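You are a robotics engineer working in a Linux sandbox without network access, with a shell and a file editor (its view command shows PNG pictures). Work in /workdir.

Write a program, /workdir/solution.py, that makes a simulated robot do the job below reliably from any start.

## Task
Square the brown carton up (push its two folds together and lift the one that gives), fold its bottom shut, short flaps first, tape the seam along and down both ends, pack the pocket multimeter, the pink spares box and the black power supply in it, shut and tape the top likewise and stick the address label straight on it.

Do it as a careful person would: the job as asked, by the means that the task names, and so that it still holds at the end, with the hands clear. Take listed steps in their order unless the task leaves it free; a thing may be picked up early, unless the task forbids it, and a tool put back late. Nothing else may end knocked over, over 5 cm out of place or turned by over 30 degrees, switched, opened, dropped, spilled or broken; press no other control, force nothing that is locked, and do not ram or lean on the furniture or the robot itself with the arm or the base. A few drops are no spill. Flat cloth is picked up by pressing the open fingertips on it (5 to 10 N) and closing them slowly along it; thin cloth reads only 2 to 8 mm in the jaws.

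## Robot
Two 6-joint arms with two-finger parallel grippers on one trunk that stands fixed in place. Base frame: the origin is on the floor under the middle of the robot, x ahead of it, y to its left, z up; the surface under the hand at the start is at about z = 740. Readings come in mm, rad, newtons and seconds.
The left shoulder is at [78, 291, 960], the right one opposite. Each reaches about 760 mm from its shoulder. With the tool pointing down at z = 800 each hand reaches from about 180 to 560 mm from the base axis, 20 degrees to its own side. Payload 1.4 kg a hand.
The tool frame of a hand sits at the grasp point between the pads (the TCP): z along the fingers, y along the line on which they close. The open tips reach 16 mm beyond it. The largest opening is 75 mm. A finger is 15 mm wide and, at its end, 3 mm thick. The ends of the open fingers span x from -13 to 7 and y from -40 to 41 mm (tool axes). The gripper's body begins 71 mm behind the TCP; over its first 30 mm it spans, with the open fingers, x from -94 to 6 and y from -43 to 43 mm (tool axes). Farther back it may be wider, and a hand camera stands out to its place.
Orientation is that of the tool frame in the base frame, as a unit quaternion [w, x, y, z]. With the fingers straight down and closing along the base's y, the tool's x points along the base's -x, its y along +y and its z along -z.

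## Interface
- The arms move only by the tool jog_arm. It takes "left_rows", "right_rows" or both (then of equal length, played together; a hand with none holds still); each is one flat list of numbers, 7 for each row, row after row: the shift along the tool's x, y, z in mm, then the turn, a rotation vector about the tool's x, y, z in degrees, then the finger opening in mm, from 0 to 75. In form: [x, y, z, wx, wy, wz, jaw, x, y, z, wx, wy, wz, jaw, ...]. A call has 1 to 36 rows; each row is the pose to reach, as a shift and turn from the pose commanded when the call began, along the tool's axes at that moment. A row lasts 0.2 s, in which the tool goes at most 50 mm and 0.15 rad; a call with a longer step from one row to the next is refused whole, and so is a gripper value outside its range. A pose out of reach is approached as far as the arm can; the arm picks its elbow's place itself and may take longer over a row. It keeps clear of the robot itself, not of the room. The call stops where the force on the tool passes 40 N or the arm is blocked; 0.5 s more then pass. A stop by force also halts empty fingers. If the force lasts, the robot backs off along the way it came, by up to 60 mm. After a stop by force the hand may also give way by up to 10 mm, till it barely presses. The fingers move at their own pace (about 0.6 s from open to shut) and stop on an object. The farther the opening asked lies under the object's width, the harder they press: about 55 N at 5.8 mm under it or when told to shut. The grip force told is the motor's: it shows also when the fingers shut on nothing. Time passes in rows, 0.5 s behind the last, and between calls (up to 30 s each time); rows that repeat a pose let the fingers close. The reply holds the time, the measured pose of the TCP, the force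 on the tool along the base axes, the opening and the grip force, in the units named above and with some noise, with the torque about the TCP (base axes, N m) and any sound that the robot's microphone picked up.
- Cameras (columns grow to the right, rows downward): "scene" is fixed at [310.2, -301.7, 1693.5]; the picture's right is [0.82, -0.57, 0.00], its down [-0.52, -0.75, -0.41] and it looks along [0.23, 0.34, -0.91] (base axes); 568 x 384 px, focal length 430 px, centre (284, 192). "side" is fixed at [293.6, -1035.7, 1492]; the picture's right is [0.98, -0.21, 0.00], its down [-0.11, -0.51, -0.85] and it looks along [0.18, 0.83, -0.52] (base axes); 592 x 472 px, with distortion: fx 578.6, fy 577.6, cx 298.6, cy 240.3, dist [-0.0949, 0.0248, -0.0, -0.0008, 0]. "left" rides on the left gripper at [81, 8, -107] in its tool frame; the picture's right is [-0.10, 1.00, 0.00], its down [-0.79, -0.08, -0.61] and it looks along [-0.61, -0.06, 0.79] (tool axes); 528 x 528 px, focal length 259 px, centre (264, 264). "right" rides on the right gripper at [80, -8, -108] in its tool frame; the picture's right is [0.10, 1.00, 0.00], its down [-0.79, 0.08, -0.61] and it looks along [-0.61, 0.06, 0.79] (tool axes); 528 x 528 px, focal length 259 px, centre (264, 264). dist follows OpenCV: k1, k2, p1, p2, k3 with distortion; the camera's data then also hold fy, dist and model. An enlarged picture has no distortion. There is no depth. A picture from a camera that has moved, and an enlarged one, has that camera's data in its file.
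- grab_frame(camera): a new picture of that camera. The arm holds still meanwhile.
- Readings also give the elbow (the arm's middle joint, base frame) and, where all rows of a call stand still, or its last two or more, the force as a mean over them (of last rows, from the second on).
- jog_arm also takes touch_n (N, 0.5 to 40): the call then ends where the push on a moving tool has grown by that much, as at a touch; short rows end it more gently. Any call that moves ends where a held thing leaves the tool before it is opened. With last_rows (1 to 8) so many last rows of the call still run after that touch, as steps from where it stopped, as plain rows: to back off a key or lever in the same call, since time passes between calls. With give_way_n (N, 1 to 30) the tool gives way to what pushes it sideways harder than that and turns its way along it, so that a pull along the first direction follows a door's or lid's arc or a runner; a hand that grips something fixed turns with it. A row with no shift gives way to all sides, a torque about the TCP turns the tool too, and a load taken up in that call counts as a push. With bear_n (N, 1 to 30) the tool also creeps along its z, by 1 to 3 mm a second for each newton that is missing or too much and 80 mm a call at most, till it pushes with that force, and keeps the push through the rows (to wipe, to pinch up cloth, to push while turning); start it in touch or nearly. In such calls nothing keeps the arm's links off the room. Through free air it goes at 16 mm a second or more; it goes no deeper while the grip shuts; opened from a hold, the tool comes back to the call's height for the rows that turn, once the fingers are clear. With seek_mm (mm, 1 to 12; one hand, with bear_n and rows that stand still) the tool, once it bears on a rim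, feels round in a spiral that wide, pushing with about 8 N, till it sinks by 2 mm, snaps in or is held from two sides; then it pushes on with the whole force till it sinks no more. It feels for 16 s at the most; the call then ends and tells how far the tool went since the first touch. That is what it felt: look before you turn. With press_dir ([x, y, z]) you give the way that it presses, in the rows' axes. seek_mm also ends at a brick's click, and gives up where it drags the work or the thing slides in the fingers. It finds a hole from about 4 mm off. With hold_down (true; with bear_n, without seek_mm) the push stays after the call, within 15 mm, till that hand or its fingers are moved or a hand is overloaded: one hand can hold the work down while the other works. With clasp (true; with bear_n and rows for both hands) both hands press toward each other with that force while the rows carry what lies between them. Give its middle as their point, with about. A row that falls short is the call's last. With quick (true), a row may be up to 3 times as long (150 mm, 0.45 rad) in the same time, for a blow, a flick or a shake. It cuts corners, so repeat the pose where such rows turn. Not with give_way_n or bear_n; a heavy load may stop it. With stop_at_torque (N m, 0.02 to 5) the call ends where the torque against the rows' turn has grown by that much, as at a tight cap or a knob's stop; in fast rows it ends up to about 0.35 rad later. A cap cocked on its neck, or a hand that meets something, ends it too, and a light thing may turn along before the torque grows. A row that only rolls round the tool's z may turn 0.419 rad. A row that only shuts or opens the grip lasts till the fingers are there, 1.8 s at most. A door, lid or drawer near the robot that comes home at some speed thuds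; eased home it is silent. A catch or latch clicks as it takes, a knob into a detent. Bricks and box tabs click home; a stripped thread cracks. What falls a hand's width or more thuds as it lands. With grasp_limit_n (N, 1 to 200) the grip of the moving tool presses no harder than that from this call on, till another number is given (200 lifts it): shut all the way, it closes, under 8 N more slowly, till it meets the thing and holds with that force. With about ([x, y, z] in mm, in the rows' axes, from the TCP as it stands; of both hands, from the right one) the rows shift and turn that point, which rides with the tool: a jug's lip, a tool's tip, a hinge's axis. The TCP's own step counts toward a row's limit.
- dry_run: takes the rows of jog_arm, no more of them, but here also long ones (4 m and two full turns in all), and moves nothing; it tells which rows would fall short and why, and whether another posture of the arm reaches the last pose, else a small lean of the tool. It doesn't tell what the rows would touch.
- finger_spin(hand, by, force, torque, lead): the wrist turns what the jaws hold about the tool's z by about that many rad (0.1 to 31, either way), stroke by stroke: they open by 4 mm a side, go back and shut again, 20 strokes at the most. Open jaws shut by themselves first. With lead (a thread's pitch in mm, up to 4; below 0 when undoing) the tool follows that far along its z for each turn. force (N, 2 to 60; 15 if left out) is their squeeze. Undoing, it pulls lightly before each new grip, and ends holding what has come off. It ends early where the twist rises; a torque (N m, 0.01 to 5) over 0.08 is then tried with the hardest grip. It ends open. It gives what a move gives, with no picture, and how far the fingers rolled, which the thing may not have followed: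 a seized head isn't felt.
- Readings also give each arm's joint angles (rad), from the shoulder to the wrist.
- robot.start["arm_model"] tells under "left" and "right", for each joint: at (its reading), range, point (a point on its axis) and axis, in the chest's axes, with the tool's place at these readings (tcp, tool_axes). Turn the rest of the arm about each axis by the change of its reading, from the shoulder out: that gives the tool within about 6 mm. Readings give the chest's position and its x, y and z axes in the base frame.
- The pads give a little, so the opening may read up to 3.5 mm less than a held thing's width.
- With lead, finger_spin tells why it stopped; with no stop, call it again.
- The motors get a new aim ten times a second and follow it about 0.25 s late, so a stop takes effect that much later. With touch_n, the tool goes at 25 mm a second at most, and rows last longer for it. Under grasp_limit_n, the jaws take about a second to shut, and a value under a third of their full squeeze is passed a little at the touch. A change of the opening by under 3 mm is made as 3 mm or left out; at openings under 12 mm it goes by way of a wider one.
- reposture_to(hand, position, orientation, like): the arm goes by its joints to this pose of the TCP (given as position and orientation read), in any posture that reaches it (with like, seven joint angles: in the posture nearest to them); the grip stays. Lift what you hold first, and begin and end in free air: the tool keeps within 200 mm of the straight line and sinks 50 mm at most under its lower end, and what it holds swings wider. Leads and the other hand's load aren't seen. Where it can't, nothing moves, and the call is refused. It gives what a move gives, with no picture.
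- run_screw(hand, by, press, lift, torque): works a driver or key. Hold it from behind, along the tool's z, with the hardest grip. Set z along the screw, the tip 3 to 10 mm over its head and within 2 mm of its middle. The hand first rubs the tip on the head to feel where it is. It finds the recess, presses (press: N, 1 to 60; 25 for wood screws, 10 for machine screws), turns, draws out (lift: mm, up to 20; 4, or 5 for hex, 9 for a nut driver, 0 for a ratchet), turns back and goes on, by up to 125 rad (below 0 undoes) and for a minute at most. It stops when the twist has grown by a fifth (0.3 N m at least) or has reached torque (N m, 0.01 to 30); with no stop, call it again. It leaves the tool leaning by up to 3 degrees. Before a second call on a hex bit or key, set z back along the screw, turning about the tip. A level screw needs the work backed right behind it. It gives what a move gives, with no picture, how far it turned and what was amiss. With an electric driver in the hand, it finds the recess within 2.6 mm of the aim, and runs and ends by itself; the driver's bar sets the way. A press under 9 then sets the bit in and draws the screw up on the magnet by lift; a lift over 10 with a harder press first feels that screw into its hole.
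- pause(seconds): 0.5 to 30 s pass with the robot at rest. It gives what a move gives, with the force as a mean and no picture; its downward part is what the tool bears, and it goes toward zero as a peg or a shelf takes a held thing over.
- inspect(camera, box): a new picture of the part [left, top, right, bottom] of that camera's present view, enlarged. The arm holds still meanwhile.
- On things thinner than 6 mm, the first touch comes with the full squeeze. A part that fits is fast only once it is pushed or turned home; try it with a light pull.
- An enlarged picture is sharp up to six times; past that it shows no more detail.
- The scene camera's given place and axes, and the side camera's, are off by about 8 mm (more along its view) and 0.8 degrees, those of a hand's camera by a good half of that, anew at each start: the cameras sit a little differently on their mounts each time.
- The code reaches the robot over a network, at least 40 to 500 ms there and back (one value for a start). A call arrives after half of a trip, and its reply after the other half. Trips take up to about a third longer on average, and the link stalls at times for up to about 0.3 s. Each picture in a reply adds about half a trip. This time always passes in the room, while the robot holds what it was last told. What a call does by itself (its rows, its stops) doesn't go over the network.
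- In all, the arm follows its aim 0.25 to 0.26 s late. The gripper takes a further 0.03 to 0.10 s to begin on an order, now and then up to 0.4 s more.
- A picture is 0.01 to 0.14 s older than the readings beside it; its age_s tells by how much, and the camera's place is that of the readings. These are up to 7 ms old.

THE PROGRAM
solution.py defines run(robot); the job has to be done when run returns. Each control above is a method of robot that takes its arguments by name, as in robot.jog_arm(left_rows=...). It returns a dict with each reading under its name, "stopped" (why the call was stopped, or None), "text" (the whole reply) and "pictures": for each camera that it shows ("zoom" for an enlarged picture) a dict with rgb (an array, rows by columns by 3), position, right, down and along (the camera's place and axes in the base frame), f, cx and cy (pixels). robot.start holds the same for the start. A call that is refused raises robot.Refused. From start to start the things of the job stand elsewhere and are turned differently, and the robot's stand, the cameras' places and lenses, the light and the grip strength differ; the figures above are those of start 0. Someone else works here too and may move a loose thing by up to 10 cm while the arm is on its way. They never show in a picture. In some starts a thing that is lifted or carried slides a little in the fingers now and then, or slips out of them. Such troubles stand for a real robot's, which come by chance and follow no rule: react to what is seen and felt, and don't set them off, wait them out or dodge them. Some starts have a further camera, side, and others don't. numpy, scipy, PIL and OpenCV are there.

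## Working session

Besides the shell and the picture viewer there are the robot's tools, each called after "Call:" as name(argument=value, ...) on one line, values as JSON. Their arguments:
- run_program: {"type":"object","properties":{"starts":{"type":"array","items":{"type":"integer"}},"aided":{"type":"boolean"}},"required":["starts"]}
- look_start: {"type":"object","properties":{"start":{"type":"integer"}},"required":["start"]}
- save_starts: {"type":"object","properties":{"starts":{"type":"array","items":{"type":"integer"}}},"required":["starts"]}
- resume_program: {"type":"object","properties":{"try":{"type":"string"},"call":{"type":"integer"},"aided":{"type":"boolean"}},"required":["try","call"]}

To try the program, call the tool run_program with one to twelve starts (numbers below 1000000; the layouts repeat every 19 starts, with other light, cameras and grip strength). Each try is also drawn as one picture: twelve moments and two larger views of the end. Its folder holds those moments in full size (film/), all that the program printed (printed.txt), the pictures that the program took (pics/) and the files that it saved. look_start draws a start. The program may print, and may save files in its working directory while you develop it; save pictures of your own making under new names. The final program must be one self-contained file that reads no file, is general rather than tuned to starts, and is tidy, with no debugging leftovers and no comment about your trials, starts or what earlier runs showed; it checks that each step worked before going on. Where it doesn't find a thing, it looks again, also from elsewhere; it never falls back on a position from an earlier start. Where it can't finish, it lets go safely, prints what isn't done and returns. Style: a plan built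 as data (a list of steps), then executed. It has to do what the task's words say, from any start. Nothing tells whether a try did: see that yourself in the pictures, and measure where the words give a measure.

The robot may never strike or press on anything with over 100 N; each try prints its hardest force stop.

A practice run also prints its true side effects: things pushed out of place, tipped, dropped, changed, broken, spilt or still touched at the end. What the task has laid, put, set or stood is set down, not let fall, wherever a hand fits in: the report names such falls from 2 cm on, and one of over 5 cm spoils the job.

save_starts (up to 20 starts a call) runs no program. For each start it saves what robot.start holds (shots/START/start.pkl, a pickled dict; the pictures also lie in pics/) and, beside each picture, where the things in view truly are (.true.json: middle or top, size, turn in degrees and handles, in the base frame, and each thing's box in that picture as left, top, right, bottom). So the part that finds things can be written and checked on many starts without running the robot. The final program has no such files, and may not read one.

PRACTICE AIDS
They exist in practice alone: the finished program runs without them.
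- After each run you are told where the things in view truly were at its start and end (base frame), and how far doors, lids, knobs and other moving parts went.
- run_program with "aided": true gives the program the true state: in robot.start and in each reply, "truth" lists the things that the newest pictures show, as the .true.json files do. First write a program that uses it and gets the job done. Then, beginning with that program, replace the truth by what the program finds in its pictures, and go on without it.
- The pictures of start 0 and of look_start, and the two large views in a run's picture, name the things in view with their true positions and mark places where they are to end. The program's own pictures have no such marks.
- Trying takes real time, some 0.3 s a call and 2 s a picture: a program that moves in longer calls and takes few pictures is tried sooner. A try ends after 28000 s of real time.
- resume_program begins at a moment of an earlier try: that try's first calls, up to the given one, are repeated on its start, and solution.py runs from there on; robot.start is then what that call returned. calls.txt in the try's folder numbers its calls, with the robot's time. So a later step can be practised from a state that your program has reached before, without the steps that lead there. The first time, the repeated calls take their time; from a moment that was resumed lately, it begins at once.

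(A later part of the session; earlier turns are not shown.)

```bash
cd /workdir && sed -n 1,300p src/steps.py
```

```text
def pointing(p, toward, lean):
    """Fingers that lean from straight down toward a level direction, with the camera behind them."""
    return Pose(p, frame(toward * sin(lean) - UP * cos(lean), x=-toward * cos(lean) - UP * sin(lean)))


def outward(side, p):
    return unit((p - shoulder(side)) * vec(1, 1, 0))


def upright_as_can_be(hand, p, rise=100):
    poses = [pointing(p, outward(hand.side, p), lean) for lean in range(0, 70, 5)]
    return next((g for g in poses if min(hand.reach(g), hand.reach(g + UP * rise)) > 0.35), poses[-1])


def slack(key):
    """The same key without any push."""
    return {k: v * 0 if k.endswith("_push") else v for k, v in key.items()}


def park(job, *sides):
    for side in sides:
        hand, place = job.rig.hands[side], vec(300, 380 if side == "left" else -480, 1010)
        if norm(hand.goal.p - place) > 5:
            job.rig.travel(side, upright_as_can_be(hand, place, 0))


def raised(key, height):
    return {side: key[side] + UP * height for side in SIDES if side in key}


def fence(x, y, z, radius):
    return np.vstack([string_of_balls(a, b, radius, 22) for a, b in loop(rectangle(x, y, z))])


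def fold_tips(place):
    """The closed fingertips of both hands, on the table beside the two folds of the flat carton."""
    return {"left": place @ Pose((-123, 0, 0), frame((sin(35), 0, -cos(35)), x=(0, -1, 0)) @ rot((0, 1, 0), -20)),
            "right": place @ Pose((274, -5, 0), frame((-sin(20), 0, -cos(20)), x=(0, -1, 0)) @ rot((0, 1, 0), -12))}


FLAT_RIM = fence(370, 248, 8, 2) + (75, 0, 0, 0)
FLAT_ROOM = np.vstack([FLAT_RIM] + [carried_along(tip @ TIP.inv(), hand_balls(side, 0)) for side, tip in fold_tips(ORIGIN).items()])
WORK_ROOM = np.vstack([fence(LONG, WIDE + 25, 20, 35), string_of_balls((-250, -10, 75), (220, -10, 75), 60)])


def flat_place(job, *but):
    """Where the flat carton is handy to both arms, with room for the hands at its folds and a free way there."""
    now, others = job.places[FLAT], job.rig.things(FLAT, "table", *but)
    spots = [level((x, y, TABLE), yaw) for x in range(int(max(340, job.edge + 75)), 500, 15)
             for y in range(-260, -60, 12) for yaw in range(-110, -60, 10)]

    def merit(spot):
        tips = fold_tips(spot)
        reach = min(job.left.reach(tips["left"] + spot.R @ vec(85, 0, 173)), *(job.right.reach(tips["right"] + UP * h) for h in (0, 90)))
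        handy = -abs(spot.p[0] - 400) / 12 - abs(spot.p[1] + 140) / 20 - abs(bearing(spot.R[:, 0]) + 85) / 6
        return min(clearance(carried_along(spot, FLAT_ROOM), others), 20) + 100 * min(reach, 0.3) + handy + 4 * (spot is now)

    at_first = min(clearance(carried_along(now, FLAT_RIM), others), 8)
    free = lambda spot: all(clearance(carried_along(now.toward(spot, k / 5), FLAT_RIM), others) > at_first - 6 for k in range(1, 5))
    return next(filter(free, sorted(spots + [now], key=merit, reverse=True)))


def share_out_table(job):
    """Choose where the carton is to be worked on, askew, so that both hands get at its ends, and what has to stay free for that.
    On its bottom it is lower, and has to be turned farther for the hand with the gun to keep clear of the robot's stand."""
    fixed = job.rig.things(*ITEMS, FLAT, GUN, "table")
    spots = [level((x, y, TABLE), -50) for x in range(int(max(405, job.edge + 110)), 520, 10) for y in range(-260, -100, 10)]
    first = max(spots, key=lambda s: min(clearance(carried_along(s, WORK_ROOM), fixed), 10) - norm(s.p[:2] - (415, -165)) / 6)
    x = max(first.p[0], 425)
    job.work = {ON_FLAPS: first, ON_BOTTOM: level((x, first.p[1], TABLE), min(-50, (x - 465) / 4 - 50))}
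    now, flat = job.places[FLAT], flat_place(job, *ITEMS)
    job.kept_free = np.vstack([*(carried_along(place, WORK_ROOM) for place in job.work.values()),
                               carried_along(first, fence(LONG, 2 * FLAP + HIGH, 20, 20)),
                               carried_along(flat, FLAT_ROOM + (0, 0, 0, 15)), carried_along(now.toward(flat, 0.5), FLAT_RIM)])


def grip_room(hand, name, tcp):
    """How comfortably (1: just enough) the hand gets to this grip on a thing and up from it."""
    poses = [p @ hand.tool for p in (tcp, tcp + UP * 80)]
    room = min(hand.reach(p) for p in poses) / 0.15
    return room if room < 1 else min([room] + [hand.room(p, HOLDS[name].opening, but=(name, "table"), alone=True) / 8 for p in poses])


def pick_up(job, hand, name, grip):
    rig, side, hold = job.rig, hand.side, HOLDS[name]

    def keys():
        tcp = job.places[name] @ grip
        if grip_room(hand, name, tcp) < 0.5:
            raise Trouble(f"the {name} has been moved")
        return [{side: tcp + UP * h, side + "_jaw": hold.opening, "speed": v} for h, v in ((80, 100), (40, 100), (0, 25))]

    park(job, "right" if side == "left" else "left")
    hand.use(ORIGIN)
    _, above, down = job.approach(keys, functools.partial(job.see, name))
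    job.doubted.add(name)
    rig.move(above, rest=0)
    rig.move(down, touch_n=15)
    rig.grip(side, 0, grasp_limit_n=hold.force)
    note("took", name, hand.width)
    if abs(hand.width - hold.width) > 8:
        raise Trouble(f"the {name} is not in the fingers")
    job.hold(hand, name, grip)
    rig.move({side: hand.goal + UP * 70}, speed=90)
    job.see_held(hand)


def release(job, hand, opening):
    """Open the fingers where they are; the thing stays behind."""
    place = hand.pose @ HOLDS[hand.held].point.inv()
    hand.held = hand.carried = None
    hand.use(ORIGIN)
    job.rig.go({hand.side: hand.goal}, {hand.side + "_jaw": opening, "rows": 4}, rest=0)
    return place


def put_down(job, hand, place):
    rig, name = job.rig, hand.held
    rest = place @ HOLDS[name].point
    park(job, "right" if hand is job.left else "left")
    rig.travel(hand.side, rest + UP * 70)
    job.see_held(hand)
    rig.move({hand.side: rest + UP * 50}, {hand.side: rest + UP * 15}, {hand.side: rest, "speed": 35}, speed=100)
    release(job, hand, HOLDS[name].opening)
    rig.move({hand.side: hand.goal + UP * 80}, speed=100)
    hand.use(TIP)
    job.know(name, place)
    job.see(name, hand.side)


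def shift(job, name, ways, spots, *tests):
    """Move a thing to the first of some places that passes a test, the first test if can be, by a roomy way (hand, grip) to hold it.
    Tells whether there was such a place."""
    others, holds = job.rig.things(name, "table"), HOLDS[name].balls
    spots = [s for s in spots if clearance(carried_along(s, holds), others) > 20]
    ways = [(grip_room(hand, name, job.places[name] @ grip), hand, grip) for hand, grip in ways]
    for least, most in ((1.5, math.inf), (1.0, 1.5), (0.6, 1.0)):
        fair = [(hand, grip) for room, hand, grip in ways if least < room <= most]
        fair = fair[::1 + len(fair) // 20]
        for good, spot in itertools.product(tests, spots if fair else ()):
            if any(hand.reach(spot @ grip @ hand.tool) > 0.2 for hand, grip in fair) and good(spot):
                for hand, grip in fair:
                    if grip_room(hand, name, spot @ grip) > 1.3:
                        pick_up(job, hand, name, grip)
                        put_down(job, hand, spot)
                        return True
    return False


def spots_near(job, name, ys, yaws):
    """Places on the table, the nearest to where a thing is first."""
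    now = job.places[name]
    spots = [level((x, y, TABLE), yaw) for x in range(int(job.edge) + 60, 600, 25) for y in range(*ys, 25) for yaw in yaws]
    return sorted(spots, key=lambda s: norm(s.p - now.p) + abs(wrap(bearing(s.R[:, 0]) - bearing(now.R[:, 0]))) / 2)


def aside(job, name, place):
    return clearance(job.kept_free, [b.at(place) for b in BODIES[name]])


def item_grip(name, lean, along=0, tilt=0, turn=0):
    """The TCP in an item's axes, with the fingertips just clear of the table."""
    height = 6 + 16 * cos(lean) + 8 * sin(abs(lean)) + (ITEMS[name][1] / 2 + 10) * sin(abs(tilt))
    return level((0, 0, 0), turn) @ Pose((along, 0, height), rot((1, 0, 0), tilt) @ frame((sin(lean), 0, -cos(lean)), x=(-1, 0, 0)))


def item_ways(job, name, tilts, leans, alongs=(0,)):
    return [(hand, item_grip(name, lean, along, tilt, turn)) for along in alongs for tilt in tilts for lean in leans
            for turn in (0, 180) for hand in (job.left, job.right)]


def shift_item(job, name, *tests):
    ways = item_ways(job, name, (0, 8, -8, 16, -16, 24, -24), (0, 15, -15, 30, -30, 45, -45, 58, -58), (0, 22, -22))
    return shift(job, name, ways, spots_near(job, name, (-440, int(job.brink) - 50), range(0, 360, 20)), *tests)


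def make_room(job):
    """Move the items aside that lie in the way of the work and, if that can be done, those that the carton would be in the way of."""
    carton = Carton(job.work[ON_BOTTOM], ON_BOTTOM).boxes()

    def fine(name, ways, margin, place):
        return aside(job, name, place) > margin and any(
            grip_room(hand, name, place @ grip) > 1.4 + margin / 30 and clearance(hand.balls(place @ grip @ hand.tool, 75), carton) > 12
            for hand, grip in ways)

    for name in sorted(ITEMS, key=lambda name: abs(job.places[name].p[0] - 450)):
        upright, packing = item_ways(job, name, (0,), (0, 20, -20, 40, -40)), [(job.right, g) for g in packing_grips(name)]
        if not fine(name, item_ways(job, name, (0, 12, -12, 24, -24), range(-45, 46, 15)), 0, job.places[name]):
            tests = [functools.partial(fine, name, ways, margin) for ways, margin in ((packing, 15), (upright, 15), (upright, 4))]
            if not shift_item(job, name, *tests) and aside(job, name, job.places[name]) < -10:
                raise Trouble(f"there is no other place for the {name}")
    job.tidy = True


def handle_grip(lean=10, camera=1, tilt=0):
    """The TCP in the gun's axes; for taping, the camera is on the side of its nose."""
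    return Pose(HANDLE, rot((1, 0, 0), tilt) @ frame((sin(lean), 0, -cos(lean)), x=(camera, 0, 0)))


def shift_gun(job, spots, good):
    ways = [(job.right, handle_grip(lean, -1, tilt)) for tilt in (0, 6, -6, 12, -12) for lean in (10, 20, 30, 40, 50)]
    if not shift(job, GUN, ways, spots, good):
        raise Trouble("the tape gun is out of reach")


def gun_is_ready(job, place, margin=0):
    return grip_room(job.right, GUN, place @ handle_grip()) > 1 + margin / 20 and aside(job, GUN, place) > margin


def lay_gun_ready(job):
    """Turn the gun so that the right hand can take it the way it has to for taping."""
    if not gun_is_ready(job, job.places[GUN]):
        shift_gun(job, spots_near(job, GUN, (-640, -350), range(0, 100, 10)), lambda spot: gun_is_ready(job, spot, 15))


def gun_is_back(job):
    return max(np.divide(job.places[GUN].gap(job.gun_home), (32, 15))) < 1


def return_gun(job):
    shift_gun(job, [job.gun_home + vec(x, y, 0) for x, y in ((0, 0), (-15, 0), (0, -15), (0, 15), (-20, 15), (-20, -15))], bool)


def slide_flat_carton(job):
    rig = job.rig

    def tips(place):
        return {hand.side: upright_as_can_be(hand, place @ vec(x, 0, 10)) for hand, x in ((job.left, -55), (job.right, 190))}

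    if flat_place(job) is job.places[FLAT]:
        return
    _, on = job.approach(lambda: [raised(tips(job.places[FLAT]), 110), tips(job.places[FLAT])], functools.partial(job.see, FLAT))
    start, end = job.places[FLAT], flat_place(job)
    job.doubted.add(FLAT)
    rig.move(raised(on, 15), {**raised(on, -5), "speed": 40}, speed=120)
    for part in (0, 0.5, 1, 1):
        key = tips(start.toward(end, part))
        key = {s: Pose((*key[s].p[:2], rig.hands[s].pose.p[2]), key[s].R) for s in SIDES}
        rig.move({**key, "left_push": -UP * 4, "right_push": -UP * 4}, speed=60, rest=1)
        for hand in rig.hands.values() if part else ():
            hand.trim(UP)
    note("drag")
    rig.let_go(*SIDES)
    rig.move(raised(key, 110), speed=120)
    job.know(FLAT, end)
    job.see(FLAT, *SIDES)


def square_up(job):
    """Push the two folds together, lift the right one as it gives, and bend on so far that the carton springs back square."""
    rig, left, right = job.rig, job.left, job.right
    slide_flat_carton(job)
    _, tips = job.approach(lambda: [raised(fold_tips(job.places[FLAT]), h) for h in (90, 0)], functools.partial(job.see, FLAT))
    job.doubted.add(FLAT)
    place, height = job.places[FLAT], 9.5 + (0, 2, -2)[job.attempt % 3]
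    u = place.R[:, 0]
    rig.move(raised(tips, 20), {**raised(tips, -4), "speed": 30}, speed=120)
    note("table", left.pose.p[2], right.pose.p[2])
    tips = {s: Pose((*tips[s].p[:2], rig.hands[s].pose.p[2]), tips[s].R) for s in SIDES}
    rig.move({"left": tips["left"], "left_push": -UP * 3, "right": tips["right"] + UP * (height + 3.5)}, {"right": tips["right"] + UP * height}, speed=30)
    right.trim()
    rig.move({"right": right.goal - u * 32}, speed=30)
    rig.move({**{h.side: Pose(h.pose.p, h.goal.R) for h in (left, right)}, "right_push": -u * 6, "left_push": u * 5 - UP * 3})
    note("between", norm(right.pose.p - left.pose.p), right.pose.p[2] - left.pose.p[2])
    first = {s: Pose(rig.hands[s].pose.p, tips[s].R) for s in SIDES}

    def key(opened, rocked, force):
        """The carton is opened so far, and rocked up by so much about its lower right corner."""
        a = first["left"] + (u * (1 - cos(rocked)) + UP * sin(rocked)) * LONG
        b = first["right"] + (u * (cos(opened - rocked) - cos(2)) + UP * (sin(opened - rocked) - sin(2))) * WIDE
        push = unit(b.p - a.p) * force
        return {"left": a, "right": b, "left_push": push - UP * 3 * (opened < 40), "right_push": -push}

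    rig.move(key(2, 0, 10), speed=70)
    span = norm(right.pose.p - left.pose.p)
    for force in (11, 14, 17, 20):
        rig.move(key(30, 0, force), speed=60, rest=3)
        note("open", force)
        gave = norm(right.pose.p - left.pose.p) < span - 7
        if gave:
            rig.move(key(50, 0, 13), key(65, 0, 10), key(80, 0, 8), key(95, 10, 8), key(110, 25, 8), key(125, 40, 8), key(137, 52, 8), speed=70)
            rig.pause(25)
            note("far")
            rig.move(key(125, 37, 6), key(110, 20, 3), key(95, 5, 1), key(90, 0, 0), speed=70)
            break
    rig.let_go(*SIDES)
    rig.move({"left": left.goal - u * 8 + UP * 40, "right": right.goal + u * 30 + UP * 15}, speed=80)
    if not gave:
        raise Trouble("the fold did not give")
    job.know_carton(lying(place, ON_FLAPS))
    job.see_carton(*SIDES, afresh=True)
    if abs(job.box.skew) > 15:
        raise Trouble("the carton is not square")


def stand_up(job):
    """Pinch the upper long flap of the lying carton and swing the carton onto its lower end, at the work place."""
    rig, hand = job.rig, job.left
    pinch = Pose((-20, CARD / 2, 56), frame((sin(45), 0, -cos(45)), x=(-cos(45), 0, -sin(45))))
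    back = Pose((0, 0, -70))
```

```bash
cd /workdir && sed -n 300,600p src/steps.py
```

```text
    back = Pose((0, 0, -70))

    def keys():
        box = job.box
        flat = box.flap("far") @ pinch
        ways = [(flat.turned(-box.u, tilt), flat.turned(-box.u, tilt, box.pose @ vec(0, -WIDE / 2, 0))) for tilt in (15, 20, 25, 30, 35)]
        entry, tipped = next((w for w in ways if hand.room(w[0] @ back, 45, alone=True) > 15 and hand.reach(w[0]) > 0.3), ways[-1])
        return [{"left": entry @ back, "left_jaw": 45}, {"left": entry}, {"left": tipped, "left_jaw": 0}]

    park(job, "right")
    hand.use(ORIGIN)
    _, entry, tipped = job.approach(keys, job.see_carton)
    rig.move(entry, speed=80)
    rig.move(tipped, speed=50, rest=5, grasp_limit_n=20)
    note("pinch", hand.width)
    box = job.box
    start, end = box.flap("far"), Carton(job.work[box.rim], box.rim).flap("far")
    middle = start.toward(end, 0.53)
    middle.p[2] = TABLE + math.hypot(box.rim, WIDE) + 14
    del rig.world["carton"]
    rig.move({"left": middle @ pinch}, {"left": end.turned(end.R[:, 0], 15) @ pinch + UP * 45}, {"left": end @ pinch + UP * 15}, speed=80, turn=25)
    rig.move({"left": end @ pinch - UP * 2}, speed=30)
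    note("down", hand.width)
    rig.move({"left": end @ pinch}, {"left_jaw": 30, "rows": 3}, {"left": end @ pinch @ Pose((0, 0, -80))}, speed=80)
    hand.use(TIP)
    job.know_carton(Carton(job.work[box.rim], box.rim, box.skew))
    job.see_carton(*SIDES, afresh=True)


def flap_keys(job, flaps, stages, force, lean, shift):
    """Keys by which each hand's closed fingertips follow its flap from outside; a stage is the two flaps' angles,
    and shift takes the left tips from their flap's middle, and the right ones the other way."""
    keys, box = [], Carton(job.box.pose, job.box.rim, **job.box.folded)
    for stage, gap in [((0, 0), 45), ((0, 0), 12)] + [(stage, 3) for stage in stages]:
        key, angles = {}, {name: max(angle, box.folded[name]) for name, angle in zip(flaps, stage)}
        for side, s, name in zip(SIDES, (1, -1), flaps):
            face = box.flap(name, angles[name])
            want = pointing(face @ vec(0, CARD + gap, 56) + box.pose.R @ shift * s, box.u * s, min(lean, 168 - angles[name]))
            key[side] = job.rig.hands[side].ease(want, 0, near=keys[-1][side] if keys else None, carton=box.bent(**angles).boxes())
            key[side + "_push"] = -face.R[:, 1] * force * min(1, (angles[name] - box.folded[name]) / 28)
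        keys.append(key)
    return keys


def fold(job, keys, name):
    """Follow two flaps; give up if they do not yield."""
    for part in (keys[1:4], keys[4:6], keys[6:8], keys[8:]):
        job.rig.move(*part, speed=65, rest=1)
        note("fold")
        if part[-1] is not keys[-1] and max(norm(job.left.miss), norm(job.right.miss)) > 16:
            raise Trouble(f"the {name} flaps are caught")


def fold_short_flaps(job):
    """Both at once, along the carton's longer diagonal to bring it square, and far past flat, as they spring back."""
    rig = job.rig
    stages = [(angle, angle) for angle in (10, 25, 45, 65, 85, 105, 120, 135, 143)]
    keys = job.approach(lambda: flap_keys(job, SIDES, stages, 4.0, 33, vec(0, -1.4 * job.box.skew, 0)), job.follow_carton)
    fold(job, keys, "short")
    rig.pause(12)
    rig.move(*[slack(k) for k in keys[-2:4:-1]], speed=100)
    job.know_carton(Carton(job.box.pose, job.box.rim, left=89, right=88))
    job.see_carton(*SIDES, afresh=True)
    if min(job.box.folded["left"], job.box.folded["right"]) < 70:
        raise Trouble("a short flap still stands up")


def tuck_far_flap(job):
    """The long flaps would catch on short ones that stand proud: keep those down, and bend the far flap over them."""
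    rig = job.rig
    pinch = Pose((-78, CARD / 2, 45), frame((sin(65), 0, -cos(65)), x=(-cos(65), 0, -sin(65))))
    back = Pose((0, 0, -70))

    def keys():
        tips, jaws = pointing(job.box.at(0, -34, -9), job.box.t, 22), job.box.flap("far") @ pinch
        return [{"left": jaws @ back, "left_jaw": 30, "right": tips + UP * 110, "right_jaw": 75},
                {"left": jaws, "right": tips + UP * 35}, {"right": tips, "speed": 40}]

    above, beside, down = job.approach(keys, job.follow_carton)
    bent = lambda angle: job.box.flap("far", angle) @ pinch
    rig.move(beside, down, {"left_jaw": 0, "rows": 5}, speed=80, grasp_limit_n=25)
    note("held", job.left.width)
    rig.move(*[{"left": bent(angle), "left_push": -UP * 3} for angle in (20, 40, 62)], turn=20, rest=15)
    note("tucked")
    rig.move({"left": bent(35), "left_push": UP * 0}, {"left_jaw": 22, "rows": 3}, {"left": bent(35) @ back, "right": above["right"]}, speed=90)
    job.know_carton(job.box.bent(far=30, left=89, right=89))
    job.see_carton(*SIDES, afresh=True)
    if job.box.folded["far"] < 12:
        raise Trouble("the far flap did not bend")


def fold_long_flaps(job):
    """The far one first; the left hand then bears on it and holds the carton against the right."""
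    rig = job.rig
    stages = ((46, 10), (60, 15), (76, 15), (90, 15), (90, 28), (90, 45), (90, 65), (90, 80), (90, 92))
    keys = job.approach(lambda: flap_keys(job, ("far", "near"), stages, 7.2, 48, vec(-20, 0, 0)), job.follow_carton)
    for key, down in zip(keys[2:], (3, 6, 7, 12, 12, 12, 12, 12, 10)):
        across = (key["left"].p - key["right"].p) * (1, 1, 0)
        across = across * (key["right_push"] @ job.box.t) / (across @ job.box.t)
        key["left_push"], key["right_push"] = -across - UP * down, across + UP * key["right_push"][2]
    fold(job, keys, "long")
    rig.pause(10)
    rig.move(*[{"left": a["left"], "right": b["right"], "left_push": UP * 0, "right_push": UP * 0} for a, b in zip(keys[4:1:-1], keys[9:6:-1])],
             raised({"left": keys[2]["left"], "right": keys[7]["right"]}, 25), speed=80)
    job.know_carton(job.box.bent(near=52, far=52))
    job.see_carton(*SIDES, afresh=True)
    if min(job.box.folded["near"], job.box.folded["far"]) < 40:
        raise Trouble("a long flap still stands up")


def hold_flaps(job):
    """Press both long flaps flat with the left hand's open fingers, near the left end."""
    def key(angle, gap, force):
        box = job.box
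        _, y, z = box.pose.inv() @ (box.flap("far", angle) @ vec(0, CARD + gap, 56))
        return {"left": pointing(box.pose @ vec(-70, 0, z), box.u, 45), "left_jaw": 2 * y - 3, "left_push": -UP * force}

    job.approach(lambda: [{**key(44, 8, 0), **raised(key(44, 8, 0), 40)}], job.follow_carton)
    job.rig.move(key(44, 8, 0), key(52, 2, 0), key(64, 2, 6), key(80, 2, 12), key(90, 2, 15), speed=40)
    job.know_carton(job.box.bent(near=90, far=90))


def hold_aside(job, passing):
    """Take the left hand off the seam and let it steady the carton from the far side, clear of the roller's passing poses."""
    rig, box, hand = job.rig, job.box, job.left
    swept, others = np.vstack([job.right.balls(pose) for pose in passing]), rig.things("carton", "table")
    holds = [Pose(box.at(x, 57, CARD), rot(fingers, roll) @ frame(fingers, x=-box.u)) for x in (-80, -55) for roll in (-45, -20, 10)
             for fingers in (unit(box.u * a - box.t * b - UP) for a in (0.6, 0.9, 1.2) for b in (0.7, 1.0))]
    hold = max(holds, key=lambda pose: min(hand.reach(pose) / 0.25, apart(hand.balls(pose, 0), swept) / 15,
                                           clearance(hand.balls(pose, 0), others) / 12))
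    rig.move({"left": hand.goal + UP * 8, "left_push": UP * 0}, {"left": hand.goal + UP * 35 - box.u * 15}, speed=60)
    rig.travel("left", hold + UP * 35, 0)
    rig.move({"left": hold - UP * 3}, {"left_push": -UP * 19}, speed=50)


def roller_at(box, x, z, tilt):
    """The roller's pose in the plane of the seam; at tilt 0 the gun's nose points down, at more toward the carton's left."""
    return Pose(box.at(x, 0, z), frame(-box.t, x=-UP * cos(tilt) - box.u * sin(tilt)))


def tape(job):
    """One strip: up the right end, along the seam and down the left end."""
    rig, gun = job.rig, job.right
    wall, top, leg = LONG / 2 + CARD + 12, CARD + 12, -54

    def key(x, z, tilt, push=(0, 0)):
        return {"right": roller_at(job.box, x, z, tilt), "right_push": job.box.u * push[0] + UP * push[1]}

    def roll(*keys):
        rig.move(*keys, speed=40, rest=1)
        x, y, z = job.box.pose.inv() @ gun.pose.p - UP * job.box.rim
        note("tape", vec(x, y, z))
        return x, z

    lay_gun_ready(job)
    pick_up(job, gun, GUN, handle_grip())
    rig.travel("right", roller_at(job.box, wall + 50, 20, 12))
    hold_flaps(job)
    job.see_held(gun)
    roll(key(wall + 30, leg, 12), key(wall + 8, leg, 12))
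    roll(key(wall - 4, leg, 12), key(wall - 4, leg, 12, (-5, 0)))
    roll(key(wall - 4, -16, 12, (-5, 0.7)), key(wall - 4, -5, 12, (-4, 1)))
    roll(key(wall, 0, 12, (-1, 1)), key(wall - 3, top, 10, (-0.5, 0.5)), key(104, top + 5, 8))
    for _ in range(3):
        if norm(gun.miss) > 4:
            gun.trim()
            roll(key(104, top + 5, 8))
    roll(key(104, top - 2, 8), key(104, top - 2, 8, (0, -8)))
    gun.bias = np.zeros(6)
    roll(key(85, top, 3, (-1.3, -9)))
    roll(key(55, top, -5, (-1.3, -9)), key(10, top, -10, (-1.3, -9)))
    hold_aside(job, [key(*k)["right"] for k in ((15, top, -10), (-45, top, -28), (-90, top, -50), (-wall, top, -58), (-wall, leg, -58))])
    _, on_top = roll(key(-45, top, -28, (-1.5, -9)), key(-90, top, -50, (-1.5, -7)))
    for x in range(-98, -190, -7):
        if roll(key(x, top, -58, (-1.5, -7)))[1] < on_top - 10:
            break
    roll(key(2 - wall, -8, -58), key(2 - wall, -8, -58, (6.5, 0)))
    roll(key(2 - wall, leg, -58, (6.5, 0)))
    roll(key(-wall - 15, leg - 2, -50), key(-wall - 30, leg - 4, -30), key(-wall - 80, leg - 4, -20))
    rig.move({"right": gun.goal + UP * 110}, speed=120)
    rig.move({"left": job.left.goal + UP * 10, "left_push": UP * 0}, {"left": job.left.goal @ Pose((0, 0, -60))}, speed=80)
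    put_down(job, gun, job.places[GUN])
    job.see_carton(*SIDES, afresh=True)
    if min(job.box.folded["near"], job.box.folded["far"]) < 78:
        raise Trouble("the tape does not hold")
    job.taped.add(job.box.rim)


def clasp_keys(job, stages):
    """Keys for the closed fingertips of both hands at the carton's end walls; a stage is (carton, point on its axis, gap, force)."""
    keys = []
    for box, point, gap, force in stages:
        key = {}
        for side, s in zip(SIDES, (1, -1)):
            want = pointing(point - box.u * s * (LONG / 2 + CARD + max(gap, 2)), box.u * s, 66)
            want = job.rig.hands[side].ease(want, 0, near=keys[-1][side] if keys else None, carton=box.boxes())
            key[side], key[side + "_push"] = want - box.u * s * min(gap - 2, 0), box.u * s * force
        keys.append(key)
    return keys


def slide_carton(job):
    """Clasp the standing carton by its ends and slide it to the work place."""
    stage = lambda box, gap, force: (box, box.at(0, 0, -40), gap, force)
    job.approach(lambda: clasp_keys(job, [stage(job.box, 40, 0)]), job.see_carton)
    box = job.box
    moved = lambda part: box.moved(box.pose.toward(job.work[box.rim], part))
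    keys = clasp_keys(job, [stage(box, 15, 0), stage(box, -4, 0), *(stage(moved(k / 4), -4, 6) for k in range(5)),
                            stage(moved(1), 0, 0), stage(moved(1), 30, 0)])
    job.rig.move(*keys[:-2], speed=40, turn=15)
    for hand in (job.left, job.right):
        hand.trim(moved(1).u)
    job.rig.move(keys[-3], rest=3)
    note("slid")
    job.left.bias = job.right.bias = np.zeros(6)
    job.rig.move(*keys[-2:], speed=60)
    job.know_carton(moved(1))
    job.see_carton(*SIDES, afresh=True)


def turn_over(job):
    """Clasp the carton below its middle and lift it: it swings over between the fingertips, and is set down on its taped end."""
    rig, clasp = job.rig, vec(0, -14, 88)
    job.approach(lambda: clasp_keys(job, [(job.box, job.box.pose @ clasp, 40, 0)]), job.follow_carton)
    box, end = job.box, Carton(job.work[ON_BOTTOM], ON_BOTTOM)
    first, last = box.pose @ clasp, end.pose @ vec(0, -clasp[1], ON_BOTTOM + FLAP - clasp[2])

    def stage(part, ahead, height, gap=-4, force=7):
        turned = box.moved(box.pose.toward(end.pose, part))
        return turned, (first + (last - first) * part + turned.t * ahead) * vec(1, 1, 0) + UP * (TABLE + height), gap, force

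    keys = clasp_keys(job, [stage(0, 0, 88, 15, 0), stage(0, 0, 88, -4, 0), stage(0, 0, 88),
                            stage(0.2, -30, 116), stage(0.4, 20, 130), stage(0.7, -20, 150), stage(1, -55, 150),
                            stage(1, -45, 125), stage(1, -20, 108), stage(1, 0, 88), stage(1, 0, 88, 0, 0), stage(1, 0, 90, 30, 0)])
    rig.move(*keys[:3], speed=40)
    note("clasp")
    for part in (keys[3:4], keys[4:5], keys[5:7], keys[7:8], keys[8:10], keys[10:]):
        rig.move(*part, speed=55, turn=20, rest=3)
        note("roll")
    job.know_carton(end)
    job.see_carton(*SIDES, afresh=True, or_else=[lying(end.place, ON_BOTTOM)])


SLOTS = {"pocket multimeter": dict(x=-10, row=1, lean=-8, along=0),
         "pink spares box": dict(x=54, row=-1, lean=32, along=0),
         "black power supply": dict(x=-32, row=-1, lean=-16, along=20)}


def packing_grips(name):
    return [item_grip(name, SLOTS[name]["lean"], SLOTS[name]["along"], turn=turn) for turn in (0, 180)]


def packing_grip(job, name, place):
    return max(((grip_room(job.right, name, place @ g), g) for g in packing_grips(name)), key=lambda g: g[0])


def pack(job, name):
    """The right hand lays an item on the carton's floor; if need be, the item is first brought to where that hand gets at it."""
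    rig, hand, slot = job.rig, job.right, SLOTS[name]
    if packing_grip(job, name, job.places[name])[0] < 1:
        if not shift_item(job, name, *(lambda spot, least=least: packing_grip(job, name, spot)[0] > least for least in (1.8, 1.3))):
            raise Trouble(f"the {name} is out of reach")
    grip = packing_grip(job, name, job.places[name])[1]
    pick_up(job, hand, name, grip)
    turn = level((0, 0, 0), 0 if grip.R[0, 0] < 0 else 180)
    first, row = math.copysign(16, slot["lean"]), slot["row"] * (WIDE / 2 - ITEMS[name][1] / 2 - 10)

    def key(x, y, z, tilt):
        return {"right": job.box.pose @ Pose((slot["x"] + x - slot["along"], y, 2 * CARD + z), rot((1, 0, 0), tilt)) @ turn}

    job.approach(lambda: [key(first, 0, 200, 10)], job.follow_carton)
    job.see_held(hand)
    way = [key(first, 0, 190, 10), key(first, 0, 70, 4), key(-first / 4, 0, 62, 4), key(0, 0, 42, 0), key(0, row, 40, 14 * slot["row"])]
    for k in way:
        rig.move(k, speed=70)
        note("in")
    rig.move(key(0, row, 6, 14 * slot["row"]), speed=40)
    note("down", hand.width)
    job.see_held(hand)
    back = hand.tool.inv()
    release(job, hand, ITEMS[name][1] + 8)
    rig.move(*[{"right": k["right"] @ back} for k in way[::-1]], speed=90)
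    note("out")
    hand.use(TIP)
    job.packed.add(name)
    job.doubted.discard(name)
    job.snapshot("right")


def stick_label(job):
    job.labelled = True
```

```bash
cd /workdir && cat src/dev.py tools/go.py tools/fake.py tools/lab.py tools/l.sh tools/logs.sh tools/mont.py tools/load.py
```

```text
# development helpers (never part of the final program)
import json, pickle, os, time, sys
from PIL import Image
np.set_printoptions(precision=1, suppress=True, linewidth=200)
_log = open('log.txt', 'a')
def L(*a):
    print(*a, file=_log); _log.flush()
_n = [0]
def savepic(pic, name, rig=None, truth=None):
    Image.fromarray(pic['rgb']).save(name + '.png')
    d = {k: v for k, v in pic.items() if k != 'rgb'}
    if rig is not None:
        d['now'] = {k: v for k, v in rig.now.items() if k not in ('pictures', 'truth', 'text')}
    d['truth'] = truth
    pickle.dump(d, open(name + '.pkl', 'wb'))
def proj(pic, P):
    d = np.asarray(P, float) - pic['position']
    z = d @ np.asarray(pic['along'])
    return np.stack([pic['cx'] + pic['f'] * (d @ np.asarray(pic['right'])) / z, pic['cy'] + pic['f'] * (d @ np.asarray(pic['down'])) / z], -1)
FIX = {}; TR = {}
def fixed_cam(rig, cam):
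    if cam not in FIX:
        FIX[cam] = rig.robot.start.get('pictures', {}).get(cam) or rig.robot.grab_frame(camera=cam)['pictures'][cam]
    return FIX[cam]
def snap(rig, name, cam='side', at=None, size=250):
    if at is None:
        r = rig.robot.grab_frame(camera=cam); pic = r['pictures'][cam]
    else:
        base = fixed_cam(rig, cam) if cam in ('side', 'scene') else rig.robot.grab_frame(camera=cam)['pictures'][cam]
        u = proj(base, at); H, W = base['rgb'].shape[:2]
        s = base['f'] * size / np.linalg.norm(np.asarray(at) - base['position'])
        sy = s * H / W
        u = [min(max(u[0], s), W - s), min(max(u[1], sy), H - sy)]
        box = [max(0, u[0] - s), max(0, u[1] - sy), min(W, u[0] + s), min(H, u[1] + sy)]
        r = rig.robot.inspect(camera=cam, box=[int(round(b)) for b in box]); pic = r['pictures']['zoom']
    _n[0] += 1
    savepic(pic, f's{_n[0]:03d}_{name}_{cam}', rig, list(TR.values()))
    return pic
CALLS = []
class Counted:
    def __init__(self, robot, n=0):
        self._r, self.n = robot, n
        self.start, self.Refused = robot.start, robot.Refused
    def __getattr__(self, name):
        f = getattr(self._r, name)
        def call(**k):
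            self.n += 1
            r = f(**k)
            for x in (r.get('truth') or []): TR[x['name']] = x
            if r.get('stopped') or 'out of reach' in r.get('text', ''): L('   !! call', self.n, r.get('stopped'), [l for l in r['text'].splitlines() if 'reach' in l][:1])
            if r.get('sound'): L('   sound', self.n, r['sound'])
            return r
        return call
def pk(o):
    return ('P', o.p, o.R) if isinstance(o, Pose) else {k: pk(v) for k, v in o.items()} if isinstance(o, dict) else [pk(v) for v in o] if isinstance(o, list) else ('O', type(o).__name__, pk({k: v for k, v in o.__dict__.items() if k not in ('rig', 'robot')})) if type(o).__name__ in globals() and hasattr(o, '__dict__') and not isinstance(o, np.ndarray) else o
def unpk(o):
    if isinstance(o, tuple) and len(o) == 3 and isinstance(o[0], str) and o[0] == 'P': return Pose(o[1], o[2])
    if isinstance(o, tuple) and len(o) == 3 and isinstance(o[0], str) and o[0] == 'O':
        x = globals()[o[1]].__new__(globals()[o[1]]); x.__dict__.update(unpk(o[2])); return x
    return {k: unpk(v) for k, v in o.items()} if isinstance(o, dict) else [unpk(v) for v in o] if isinstance(o, list) else o
JOB=[None]; FAKE=os.getcwd().startswith('/tmp/fake')
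def mark(job, name):
    rig=job.rig; state={k:v for k,v in job.__dict__.items() if k not in('rig','left','right')}
    pickle.dump(dict(n=rig.robot.n, hands=pk(rig.hands), world=pk(rig.world), now={k: v for k, v in rig.now.items() if k != 'pictures'}, tr=TR, fix=FIX, frame=pk(FRAME), state=pk(state)), open(f'mark_{name}.pkl', 'wb'))
    L(f'MARK {name} call {rig.robot.n} t={rig.now["clock"]:.0f}')
def begin(robot, run=None, name=None):
    if run is None:
        rig = Rig(Counted(robot)); TR.update({x['name']: x for x in robot.start.get('truth') or []})
        for c in ('side', 'scene'):
            if c in robot.start['pictures']: FIX[c] = robot.start['pictures'][c]
        JOB[0]=Job(rig); return JOB[0]
    import glob
    m = pickle.load(open(glob.glob(f'/workdir/runs/{run}*/mark_{name}.pkl')[0], 'rb'))
    rig = Rig.__new__(Rig); rig.robot = Counted(robot, m['n']); rig.now = m['now']
    rig.hands = unpk(m['hands']); rig.left, rig.right = rig.hands['left'], rig.hands['right']
    for h in rig.hands.values(): h.rig = rig; h.__dict__.setdefault('astray',False)
    rig.world = {**unpk(m['world']),'stand':STAND}; TR.update(m['tr']); FIX.update(m['fix']); FRAME[:]=unpk(m['frame'])
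    JOB[0]=job=Job(rig); job.__dict__.update(unpk(m['state'])); job.brink=job.brink or 300; return job
FRAME=[]
def note(*a):
    rig=JOB[0].rig
    if not FAKE: line(rig,' '.join(str(np.round(x,1)) if not isinstance(x,str) else x for x in a)+' '+' '.join(x[7:] for x in rig.now['text'].splitlines() if x.startswith('heard')))
def true_place(name):
    key,off,k={FLAT:('brown carton',(0,0,0),0),GUN:('blue tape gun',(35,11,0),0),LEAFLET:('carton leaflet',(0,-93,0),0),LABEL:(LABEL,(0,0,0),0)}.get(name,(name,(0,0,0),90))
    if key in TR: return level((*TR[key]['centre'][:2],TABLE),TR[key]['yaw']+k)@Pose(off)
def off(p,t,period=360):
    if t is None or not FRAME: return ''
    t=FRAME[0]@t; return f'err {(t.inv()@p.p)[:2]} {wrap(bearing(p.R[:,0])-bearing(t.R[:,0]),period):.1f}'
def spy(g):
    snap0,loc0,lc0,survey0=Job.snapshot,locate,locate_carton,survey
    def snapshot(self,side,bare=False):
        v=snap0(self,side,bare); _n[0]+=1; v.n=_n[0]; f=f'p{_n[0]:03d}_{"held_" if bare else ""}{side}'; Image.fromarray(v.rgb).save(f+'.png')
        pickle.dump(dict(view=pk({k:x for k,x in v.__dict__.items() if k not in('rgb','shade','edges','free')}),free=np.packbits(v.free),truth=dict(TR),box=pk(self.box),world=pk(self.rig.world),frame=pk(FRAME),hands=pk(self.rig.hands),now={k:x for k,x in self.rig.now.items() if k!='pictures'},places=pk(self.places)),open(f+'.pkl','wb')); return v
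    def loc(views,outline,*a):
        t=time.time(); s=loc0(views,outline,*a); n=next(k for k,o in LOOKS.items() if o is outline)
        if len(views)<5 or not s.sure: L(f'   see {n.split()[-1]} p{views[0].n} e{s.edges:.2f} c{s.colours:.2f} d{s.doubt:.1f} {"" if s.sure else "UNSURE"} moved',vec(*a[0].gap(s.found)),off(s.found,true_place(n),180 if n in ITEMS else 360))
        return s
    def lc(views,box,*a):
        t=time.time(); s=lc0(views,box,*a); b=s.found; w=[TR.get(f'brown carton {k} wall') for k in SIDES]
        tp=level((*(np.add(w[0]['centre'],w[1]['centre'])/2)[:2],TABLE),TR['brown carton']['yaw']) if all(w) else None
        L(f'   see box p{views[0].n} e{s.edges:.2f} d{s.doubt:.1f} {"" if s.sure else "UNSURE"} moved',vec(*box.pose.gap(b.pose)),off(b.place,tp,180),f'skew {b.skew:.0f}/{90-w[0]["now"] if w[0] else 0:.0f}',np.round(list(b.folded.values())).astype(int),flaps(),f'{time.time()-t:.0f}s')
        return s
    def sv(job):
        survey0(job); N=[n for n in job.places if true_place(n)]
        if N:
            A,B=(np.array([f(n).p[:2] for n in N]) for f in(true_place,job.places.get)); a,b=A-A.mean(0),B-B.mean(0); R=rot(UP,math.degrees(math.atan2(np.sum(a[:,0]*b[:,1]-a[:,1]*b[:,0]),np.sum(a*b))))
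            FRAME[:]=[Pose(vec(*B.mean(0),0)-R@vec(*A.mean(0),0),R)]; L('survey edge',job.edge,job.brink,'worst',round(max(norm((FRAME[0]@true_place(n)).p-job.places[n].p) for n in N),1))
    if not FAKE: Job.snapshot=snapshot; g['locate']=loc; g['locate_carton']=lc; g['survey']=sv
MARKS=dict(zip([x.name for x in PLAN],'survey share gun room square stood slid short tuck long tape up pm pp ps short2 tuck2 long2 tape2 back label'.split()))
class Stop(BaseException): pass
LAST=[None]; NT=[0,99]
def done(job,step):
    n=MARKS[step.name]
    if FAKE: L(n)
    else: mark(job,n)
    if n==LAST[0]: raise Stop
def failed(job,step,e):
    NT[0]+=1; L('TROUBLE',MARKS[step.name],e)
    if not FAKE: line(job.rig,'   at'); snap(job.rig,'trouble','scene'); mark(job,f'trouble{NT[0]}')
    if NT[0]>=NT[1] or FAKE: raise Stop
def play(job,last=None,troubles=99,upset=False):
    LAST[0]=last; NT[:]=0,troubles
    try:
        if upset: free_hands(job); take_stock(job)
        left=carry_out(job,PLAN); L('LEFT',[MARKS[x.name] for x in left]); free_hands(job)
    except Stop: pass
    except Exception:
        import traceback
        if FAKE: raise
        L(traceback.format_exc(limit=-4))
def flaps():
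    return ' '.join(f"{''.join(w[0] if w not in ('bottom','back') else ('B' if w=='bottom' else 'k') for w in n.split()[2:4])}={x['now']:.0f}" for n,x in sorted(TR.items()) if 'now' in x and abs(x['now'])>0.6 and 'back wall' not in n and 'right wall' not in n)
def line(rig, tag, sides=SIDES):
    c = TR.get('brown carton', {})
    L(tag, *(s[0]+'m%d,%d,%d F%d,%d,%d'%(*np.round(rig.hands[s].miss),*np.round(rig.now.get(s+"_mean force",rig.now[s+"_force"]))) for s in sides), flaps(), 'C', *(int(v) for v in [*c.get('centre',()),c.get('yaw',0),c.get('tilt',0)]))
# go.py LAST NTROUBLES [RUN MARK [extra code]]: write the dev solution.py (from the start, or resumed at a mark) and print the call number
import sys,re,glob
a=sys.argv[1:]; src="import sys; sys.path.insert(0,'/workdir/tools')\nfrom load import load; load(globals())\ndef run(robot):\n"
if len(a)<3: src+=f"    play(begin(robot),'{a[0]}',{a[1]})\n"
else:
    src+=f"    job=begin(robot,'{a[2]}','{a[3]}'); {a[4] if a[4:] else 'pass'}\n    play(job,'{a[0]}',{a[1]},{a[3].startswith('trouble')})\n"
    print(re.findall(f'MARK {a[3]} call \\d+',open(glob.glob(f'/workdir/runs/{a[2]}*/log.txt')[0]).read()))
open('/workdir/solution.py','w').write(src)
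# dry run of solution.py on an ideal robot with ideal eyes: catches slips, unreachable rows and near misses
import sys,os,runpy,pickle,shutil,json,glob,time,traceback
import numpy as np
D=f'/tmp/fake{os.getpid()}'; os.makedirs(D); os.chdir(D)
g=runpy.run_path('/workdir/solution.py'); G=g['run'].__globals__; Pose=G['Pose']
EDGES=[300,154,310,180,150,194,150,300,290,150,230,156,335,320,296,345,220,290,196]
BRINKS=[440,330,335,370,300,255,380,490,455,305,405,340,335,350,250,320,320,370,330]
class Fake:
    class Refused(Exception): pass
    def __init__(s,n):
        s.start=pickle.load(open(f'/workdir/shots/{n}/start.pkl','rb')); s.now=dict(s.start); s.worst={}; s.t=0
    def out(s): return {**s.now,'stopped':None,'text':'','truth':[],'pictures':{**s.start['pictures'],'zoom':s.start['pictures']['scene']}}
    def jog_arm(s,**k):
        job=G['JOB'][0]; rig=job.rig; s.now={**rig.now}; f=sys._getframe(); where=[]
        while f:
            if f.f_code.co_filename.endswith('steps.py'): where.append(f'{f.f_code.co_name}:{f.f_lineno}')
            f=f.f_back
        B={}
        for side in ('left','right'):
            if side+'_rows' in k:
                h=rig.hands[side]; R=np.reshape(k[side+'_rows'],(-1,7)); P=[h.aim@Pose(r[:3],G['from_rotvec'](np.radians(r[3:6]))) for r in R]
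                room=[G['joints_for'](side,p.p,p.R) for p in P]; i=int(np.argmin([r[1] for r in room]))
                if room[i][1]<0.05: s.bad(where,side[0]+' reach',round(room[i][1],2),np.degrees(room[i][0]).round().astype(int))
                B[side]=[G['arm_balls'](side,h.flaws.true(p),r[6],h.carried) for p,r in zip(P,R)]
                for n,b in rig.world.items():
                    if n not in('carton',G['FLAT'],'table',*getattr(job,'touch',())):
                        c=min(G['clearance'](x,b) for x in B[side][::2]+B[side][-1:])
                        if c<3 and not (n in G['ITEMS'] or n in(G['GUN'],G['LABEL'])) or c<3 and b[0].distance(h.goal.p)>(130 if n==G['GUN'] else 45): s.bad(where,side[0]+' hits '+n,round(c),min(((G['clearance'](y[None],b),tuple(y.round().astype(int).tolist())) for x in B[side][::2]+B[side][-1:] for y in x[np.argsort(np.min([q.distance(x[:,:3]) for q in b],0)-x[:,3])[:1]]))[1])
                p=h.goal@h.tool.inv(); q=h.flaws.joints(p)[0]; p=G['pose_for'](side,q-G['PLAY']*(G['own_weight'](side,q)-h.strain(q,h.push)))
                s.now[side+'_position']=p.p.tolist(); s.now[side+'_orientation']=G['to_quat'](p.R); s.now[side+'_grip_width']=R[-1,6] if R[-1,6] else next((G['HOLDS'][n].width for n,q in job.places.items() if n in G['HOLDS'] and (h.held==n or n in rig.world and min(b.distance((h.goal@h.tool.inv()).p) for b in rig.world[n])<12)),3)
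        n=len(R); s.t+=n*.2+.8
        c=min(G['apart'](*[B[x][i] if x in B else rig.hands[x].balls() for x in('left','right')]) for i in range(0,n,2))
        if c<3: s.bad(where,'arms',round(c))
        return s.out()
    def bad(s,where,what,v,*more):
        k=(where[0] if where else '',what)
        if k not in s.worst or v<s.worst[k][0]: s.worst[k]=(v,*more)
    def __getattr__(s,name):
        def f(**k): s.now={**G['JOB'][0].rig.now}; s.t+=k.get('seconds',0); return s.out()
        return f
def seen(self,name,*sides,afresh=False,**k):
    for side in sides if afresh else (): self.step_back(side,self.rig.world[name][0].pose.p,300)
    return 0
def seen_carton(self,*sides,afresh=False,**k):
    for side in sides if afresh else (): self.step_back(side,self.box.place.p+(0,0,110),370)
    return 0
G['Job'].see,G['Job'].see_carton,G['Job'].see_held=seen,seen_carton,lambda *a:None
ALL=pickle.load(open('/workdir/tools/layouts.pkl','rb'))
for n in ([int(a) for a in sys.argv[1:]] or range(19)):
    def survey(job):
        for k,p in G['unpk'](ALL[n]).items(): job.know(G['FLAT'] if k=='carton' else k,p)
        job.brink,job.edge,job.gun_home=BRINKS[n],EDGES[n],job.places[G['GUN']]; G['park'](job,'left','right')
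    G['PLAN'][0]=G['PLAN'][0]._replace(action=survey); G['begin']=(lambda b:lambda robot,*a:b(robot))(G['begin']); F=Fake(n); t=time.time(); msg=[]; G['L']=lambda *a:msg.append(a); G['START']=0
    if 'FAKE_HOOK' in G: G['FAKE_HOOK'](G)
    try: g['run'](F)
    except Exception: traceback.print_exc(limit=-4)
    w=G['JOB'][0].work
    print(n,f'{F.t:.0f}s cpu{time.time()-t:.0f}',w and w[G["ON_FLAPS"]].p[:2],''.join(a[0][0] for a in msg if a[0]=='pick'),*[m for m in msg if m[0] in('TROUBLE','SAY')],*[f'\n     {k[0]} {k[1]} {" ".join(map(str,v))}' for k,v in F.worst.items()])
shutil.rmtree(D)
# offline helpers: exec(open('/workdir/tools/lab.py').read())
import sys,glob; sys.path.insert(0,'/workdir/tools')
from load import load; import os; os.makedirs('/tmp/w',exist_ok=True); os.chdir('/tmp/w'); load(globals())
ALL=pickle.load(open('/workdir/tools/layouts.pkl','rb'))
EDGES=[300,154,310,180,150,194,150,300,290,150,230,156,335,320,296,345,220,290,196]
class R0:
    start=pickle.load(open('/workdir/shots/0/start.pkl','rb'))
def newjob(n=None):
    job=Job(Rig(R0)); JOB[0]=job
    if n is not None:
        for k,p in unpk(ALL[n]).items(): job.know(FLAT if k=='carton' else k,p)
        job.edge=EDGES[n]; job.gun_home=job.places[GUN]
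    return job
def lv(run,n):
    f=glob.glob(f'/workdir/runs/{run}/p{n:03d}_*.png')[0]; d=pickle.load(open(f[:-3]+'pkl','rb'))
    v=View.__new__(View); v.__dict__.update(unpk(d['view'])); v.rgb=np.array(Image.open(f).convert('RGB')); v.free=np.unpackbits(d['free'])[:528*528].reshape(528,528)
    shade=np.log(cv2.GaussianBlur(v.rgb.astype(np.float32),(0,0),0.8)+8); v.shade,v.edges=shade-v.wood(shade),edge_map(shade,v.free); v.n=n
    v.d={k:unpk(x) for k,x in d.items() if k not in('view','free')}; v.others=[b for k,bs in v.d['world'].items() if k not in('carton','table') for b in bs]; return v
def draw(v,*outlines,crop=None,k=1,others=()):
    im=cv2.resize(v.rgb,None,fx=k,fy=k,interpolation=cv2.INTER_CUBIC)
    for o,c in zip(outlines,[(255,0,0),(0,255,0),(0,200,255)]):
        for u in v.project(o.points[v.shows(o.points,[*o.boxes,*others])]): cv2.circle(im,tuple(int(x) for x in (u+.5)*k),1,c,-1)
    if crop is not None:
        c=np.clip(v.project(crop[0]),crop[1],528-crop[1]).astype(int)*k; r=crop[1]*k; im=im[c[1]-r:c[1]+r,c[0]-r:c[0]+r]
    return im
def tile(ims,cols=4,out='/workdir/v/a.png'):
    h,w=max(i.shape[0] for i in ims),max(i.shape[1] for i in ims); W=np.zeros((h*((len(ims)+cols-1)//cols),w*cols,3),np.uint8)
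    for j,i in enumerate(ims): W[j//cols*h:j//cols*h+i.shape[0],j%cols*w:j%cols*w+i.shape[1]]=i
    Image.fromarray(W).save(out)
#!/bin/bash
# l.sh RUN [from-pattern] [to-pattern]: compact log
for d in /workdir/runs/$1*; do echo "== ${d##*/}"; sed -n "/${2:-.}/,/${3:-ZZZZ}/p" $d/log.txt | sed -E "s/ (${X:-lB|rB|fB|kB|lw})=[0-9-]+//g; s/ (kt|ft|lt|rt)=-?[0-3]\b//g; s/rip(, rip)+/rip+/; s/ +/ /g" | cut -c1-${W:-140}; grep -A14 Traceback $d/printed.txt | tail -5; done
#!/bin/bash
# logs.sh RUN [grep pattern]: the logs of a run
for d in /workdir/runs/$1*; do echo "== ${d##*/}"; grep -E "${2:-.}" $d/log.txt | cut -c1-${W:-170} | tail -${N:-200}; grep -A14 Traceback $d/printed.txt | tail -5; done
import sys
from PIL import Image
def mont(files,out,cols=2,scale=1.0):
    ims=[Image.open(f).convert('RGB') for f in files]
    w=int(max(i.width for i in ims)*scale);h=int(max(i.height for i in ims)*scale)
    rows=(len(ims)+cols-1)//cols
    W=Image.new('RGB',(w*cols,h*rows))
    for j,i in enumerate(ims):
        W.paste(i.resize((int(i.width*scale),int(i.height*scale)),Image.LANCZOS),((j%cols)*w,(j//cols)*h))
    W.save(out)
if __name__=='__main__':
    mont(sys.argv[4:],sys.argv[1],int(sys.argv[2]),float(sys.argv[3]))
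def load(g, names=('base','rig','world','cam','edges','find','look','steps','plan','dev')):
    for n in names:
        f=f'/workdir/src/{n}.py'
        exec(compile(open(f).read(),f,'exec'),g)
    if 'dev' in names: g['spy'](g)
```

```bash
cd /workdir && python3 tools/go.py back 2 && cat solution.py
```

```text
import sys; sys.path.insert(0,'/workdir/tools')
from load import load; load(globals())
def run(robot):
    play(begin(robot),'back',2)
```

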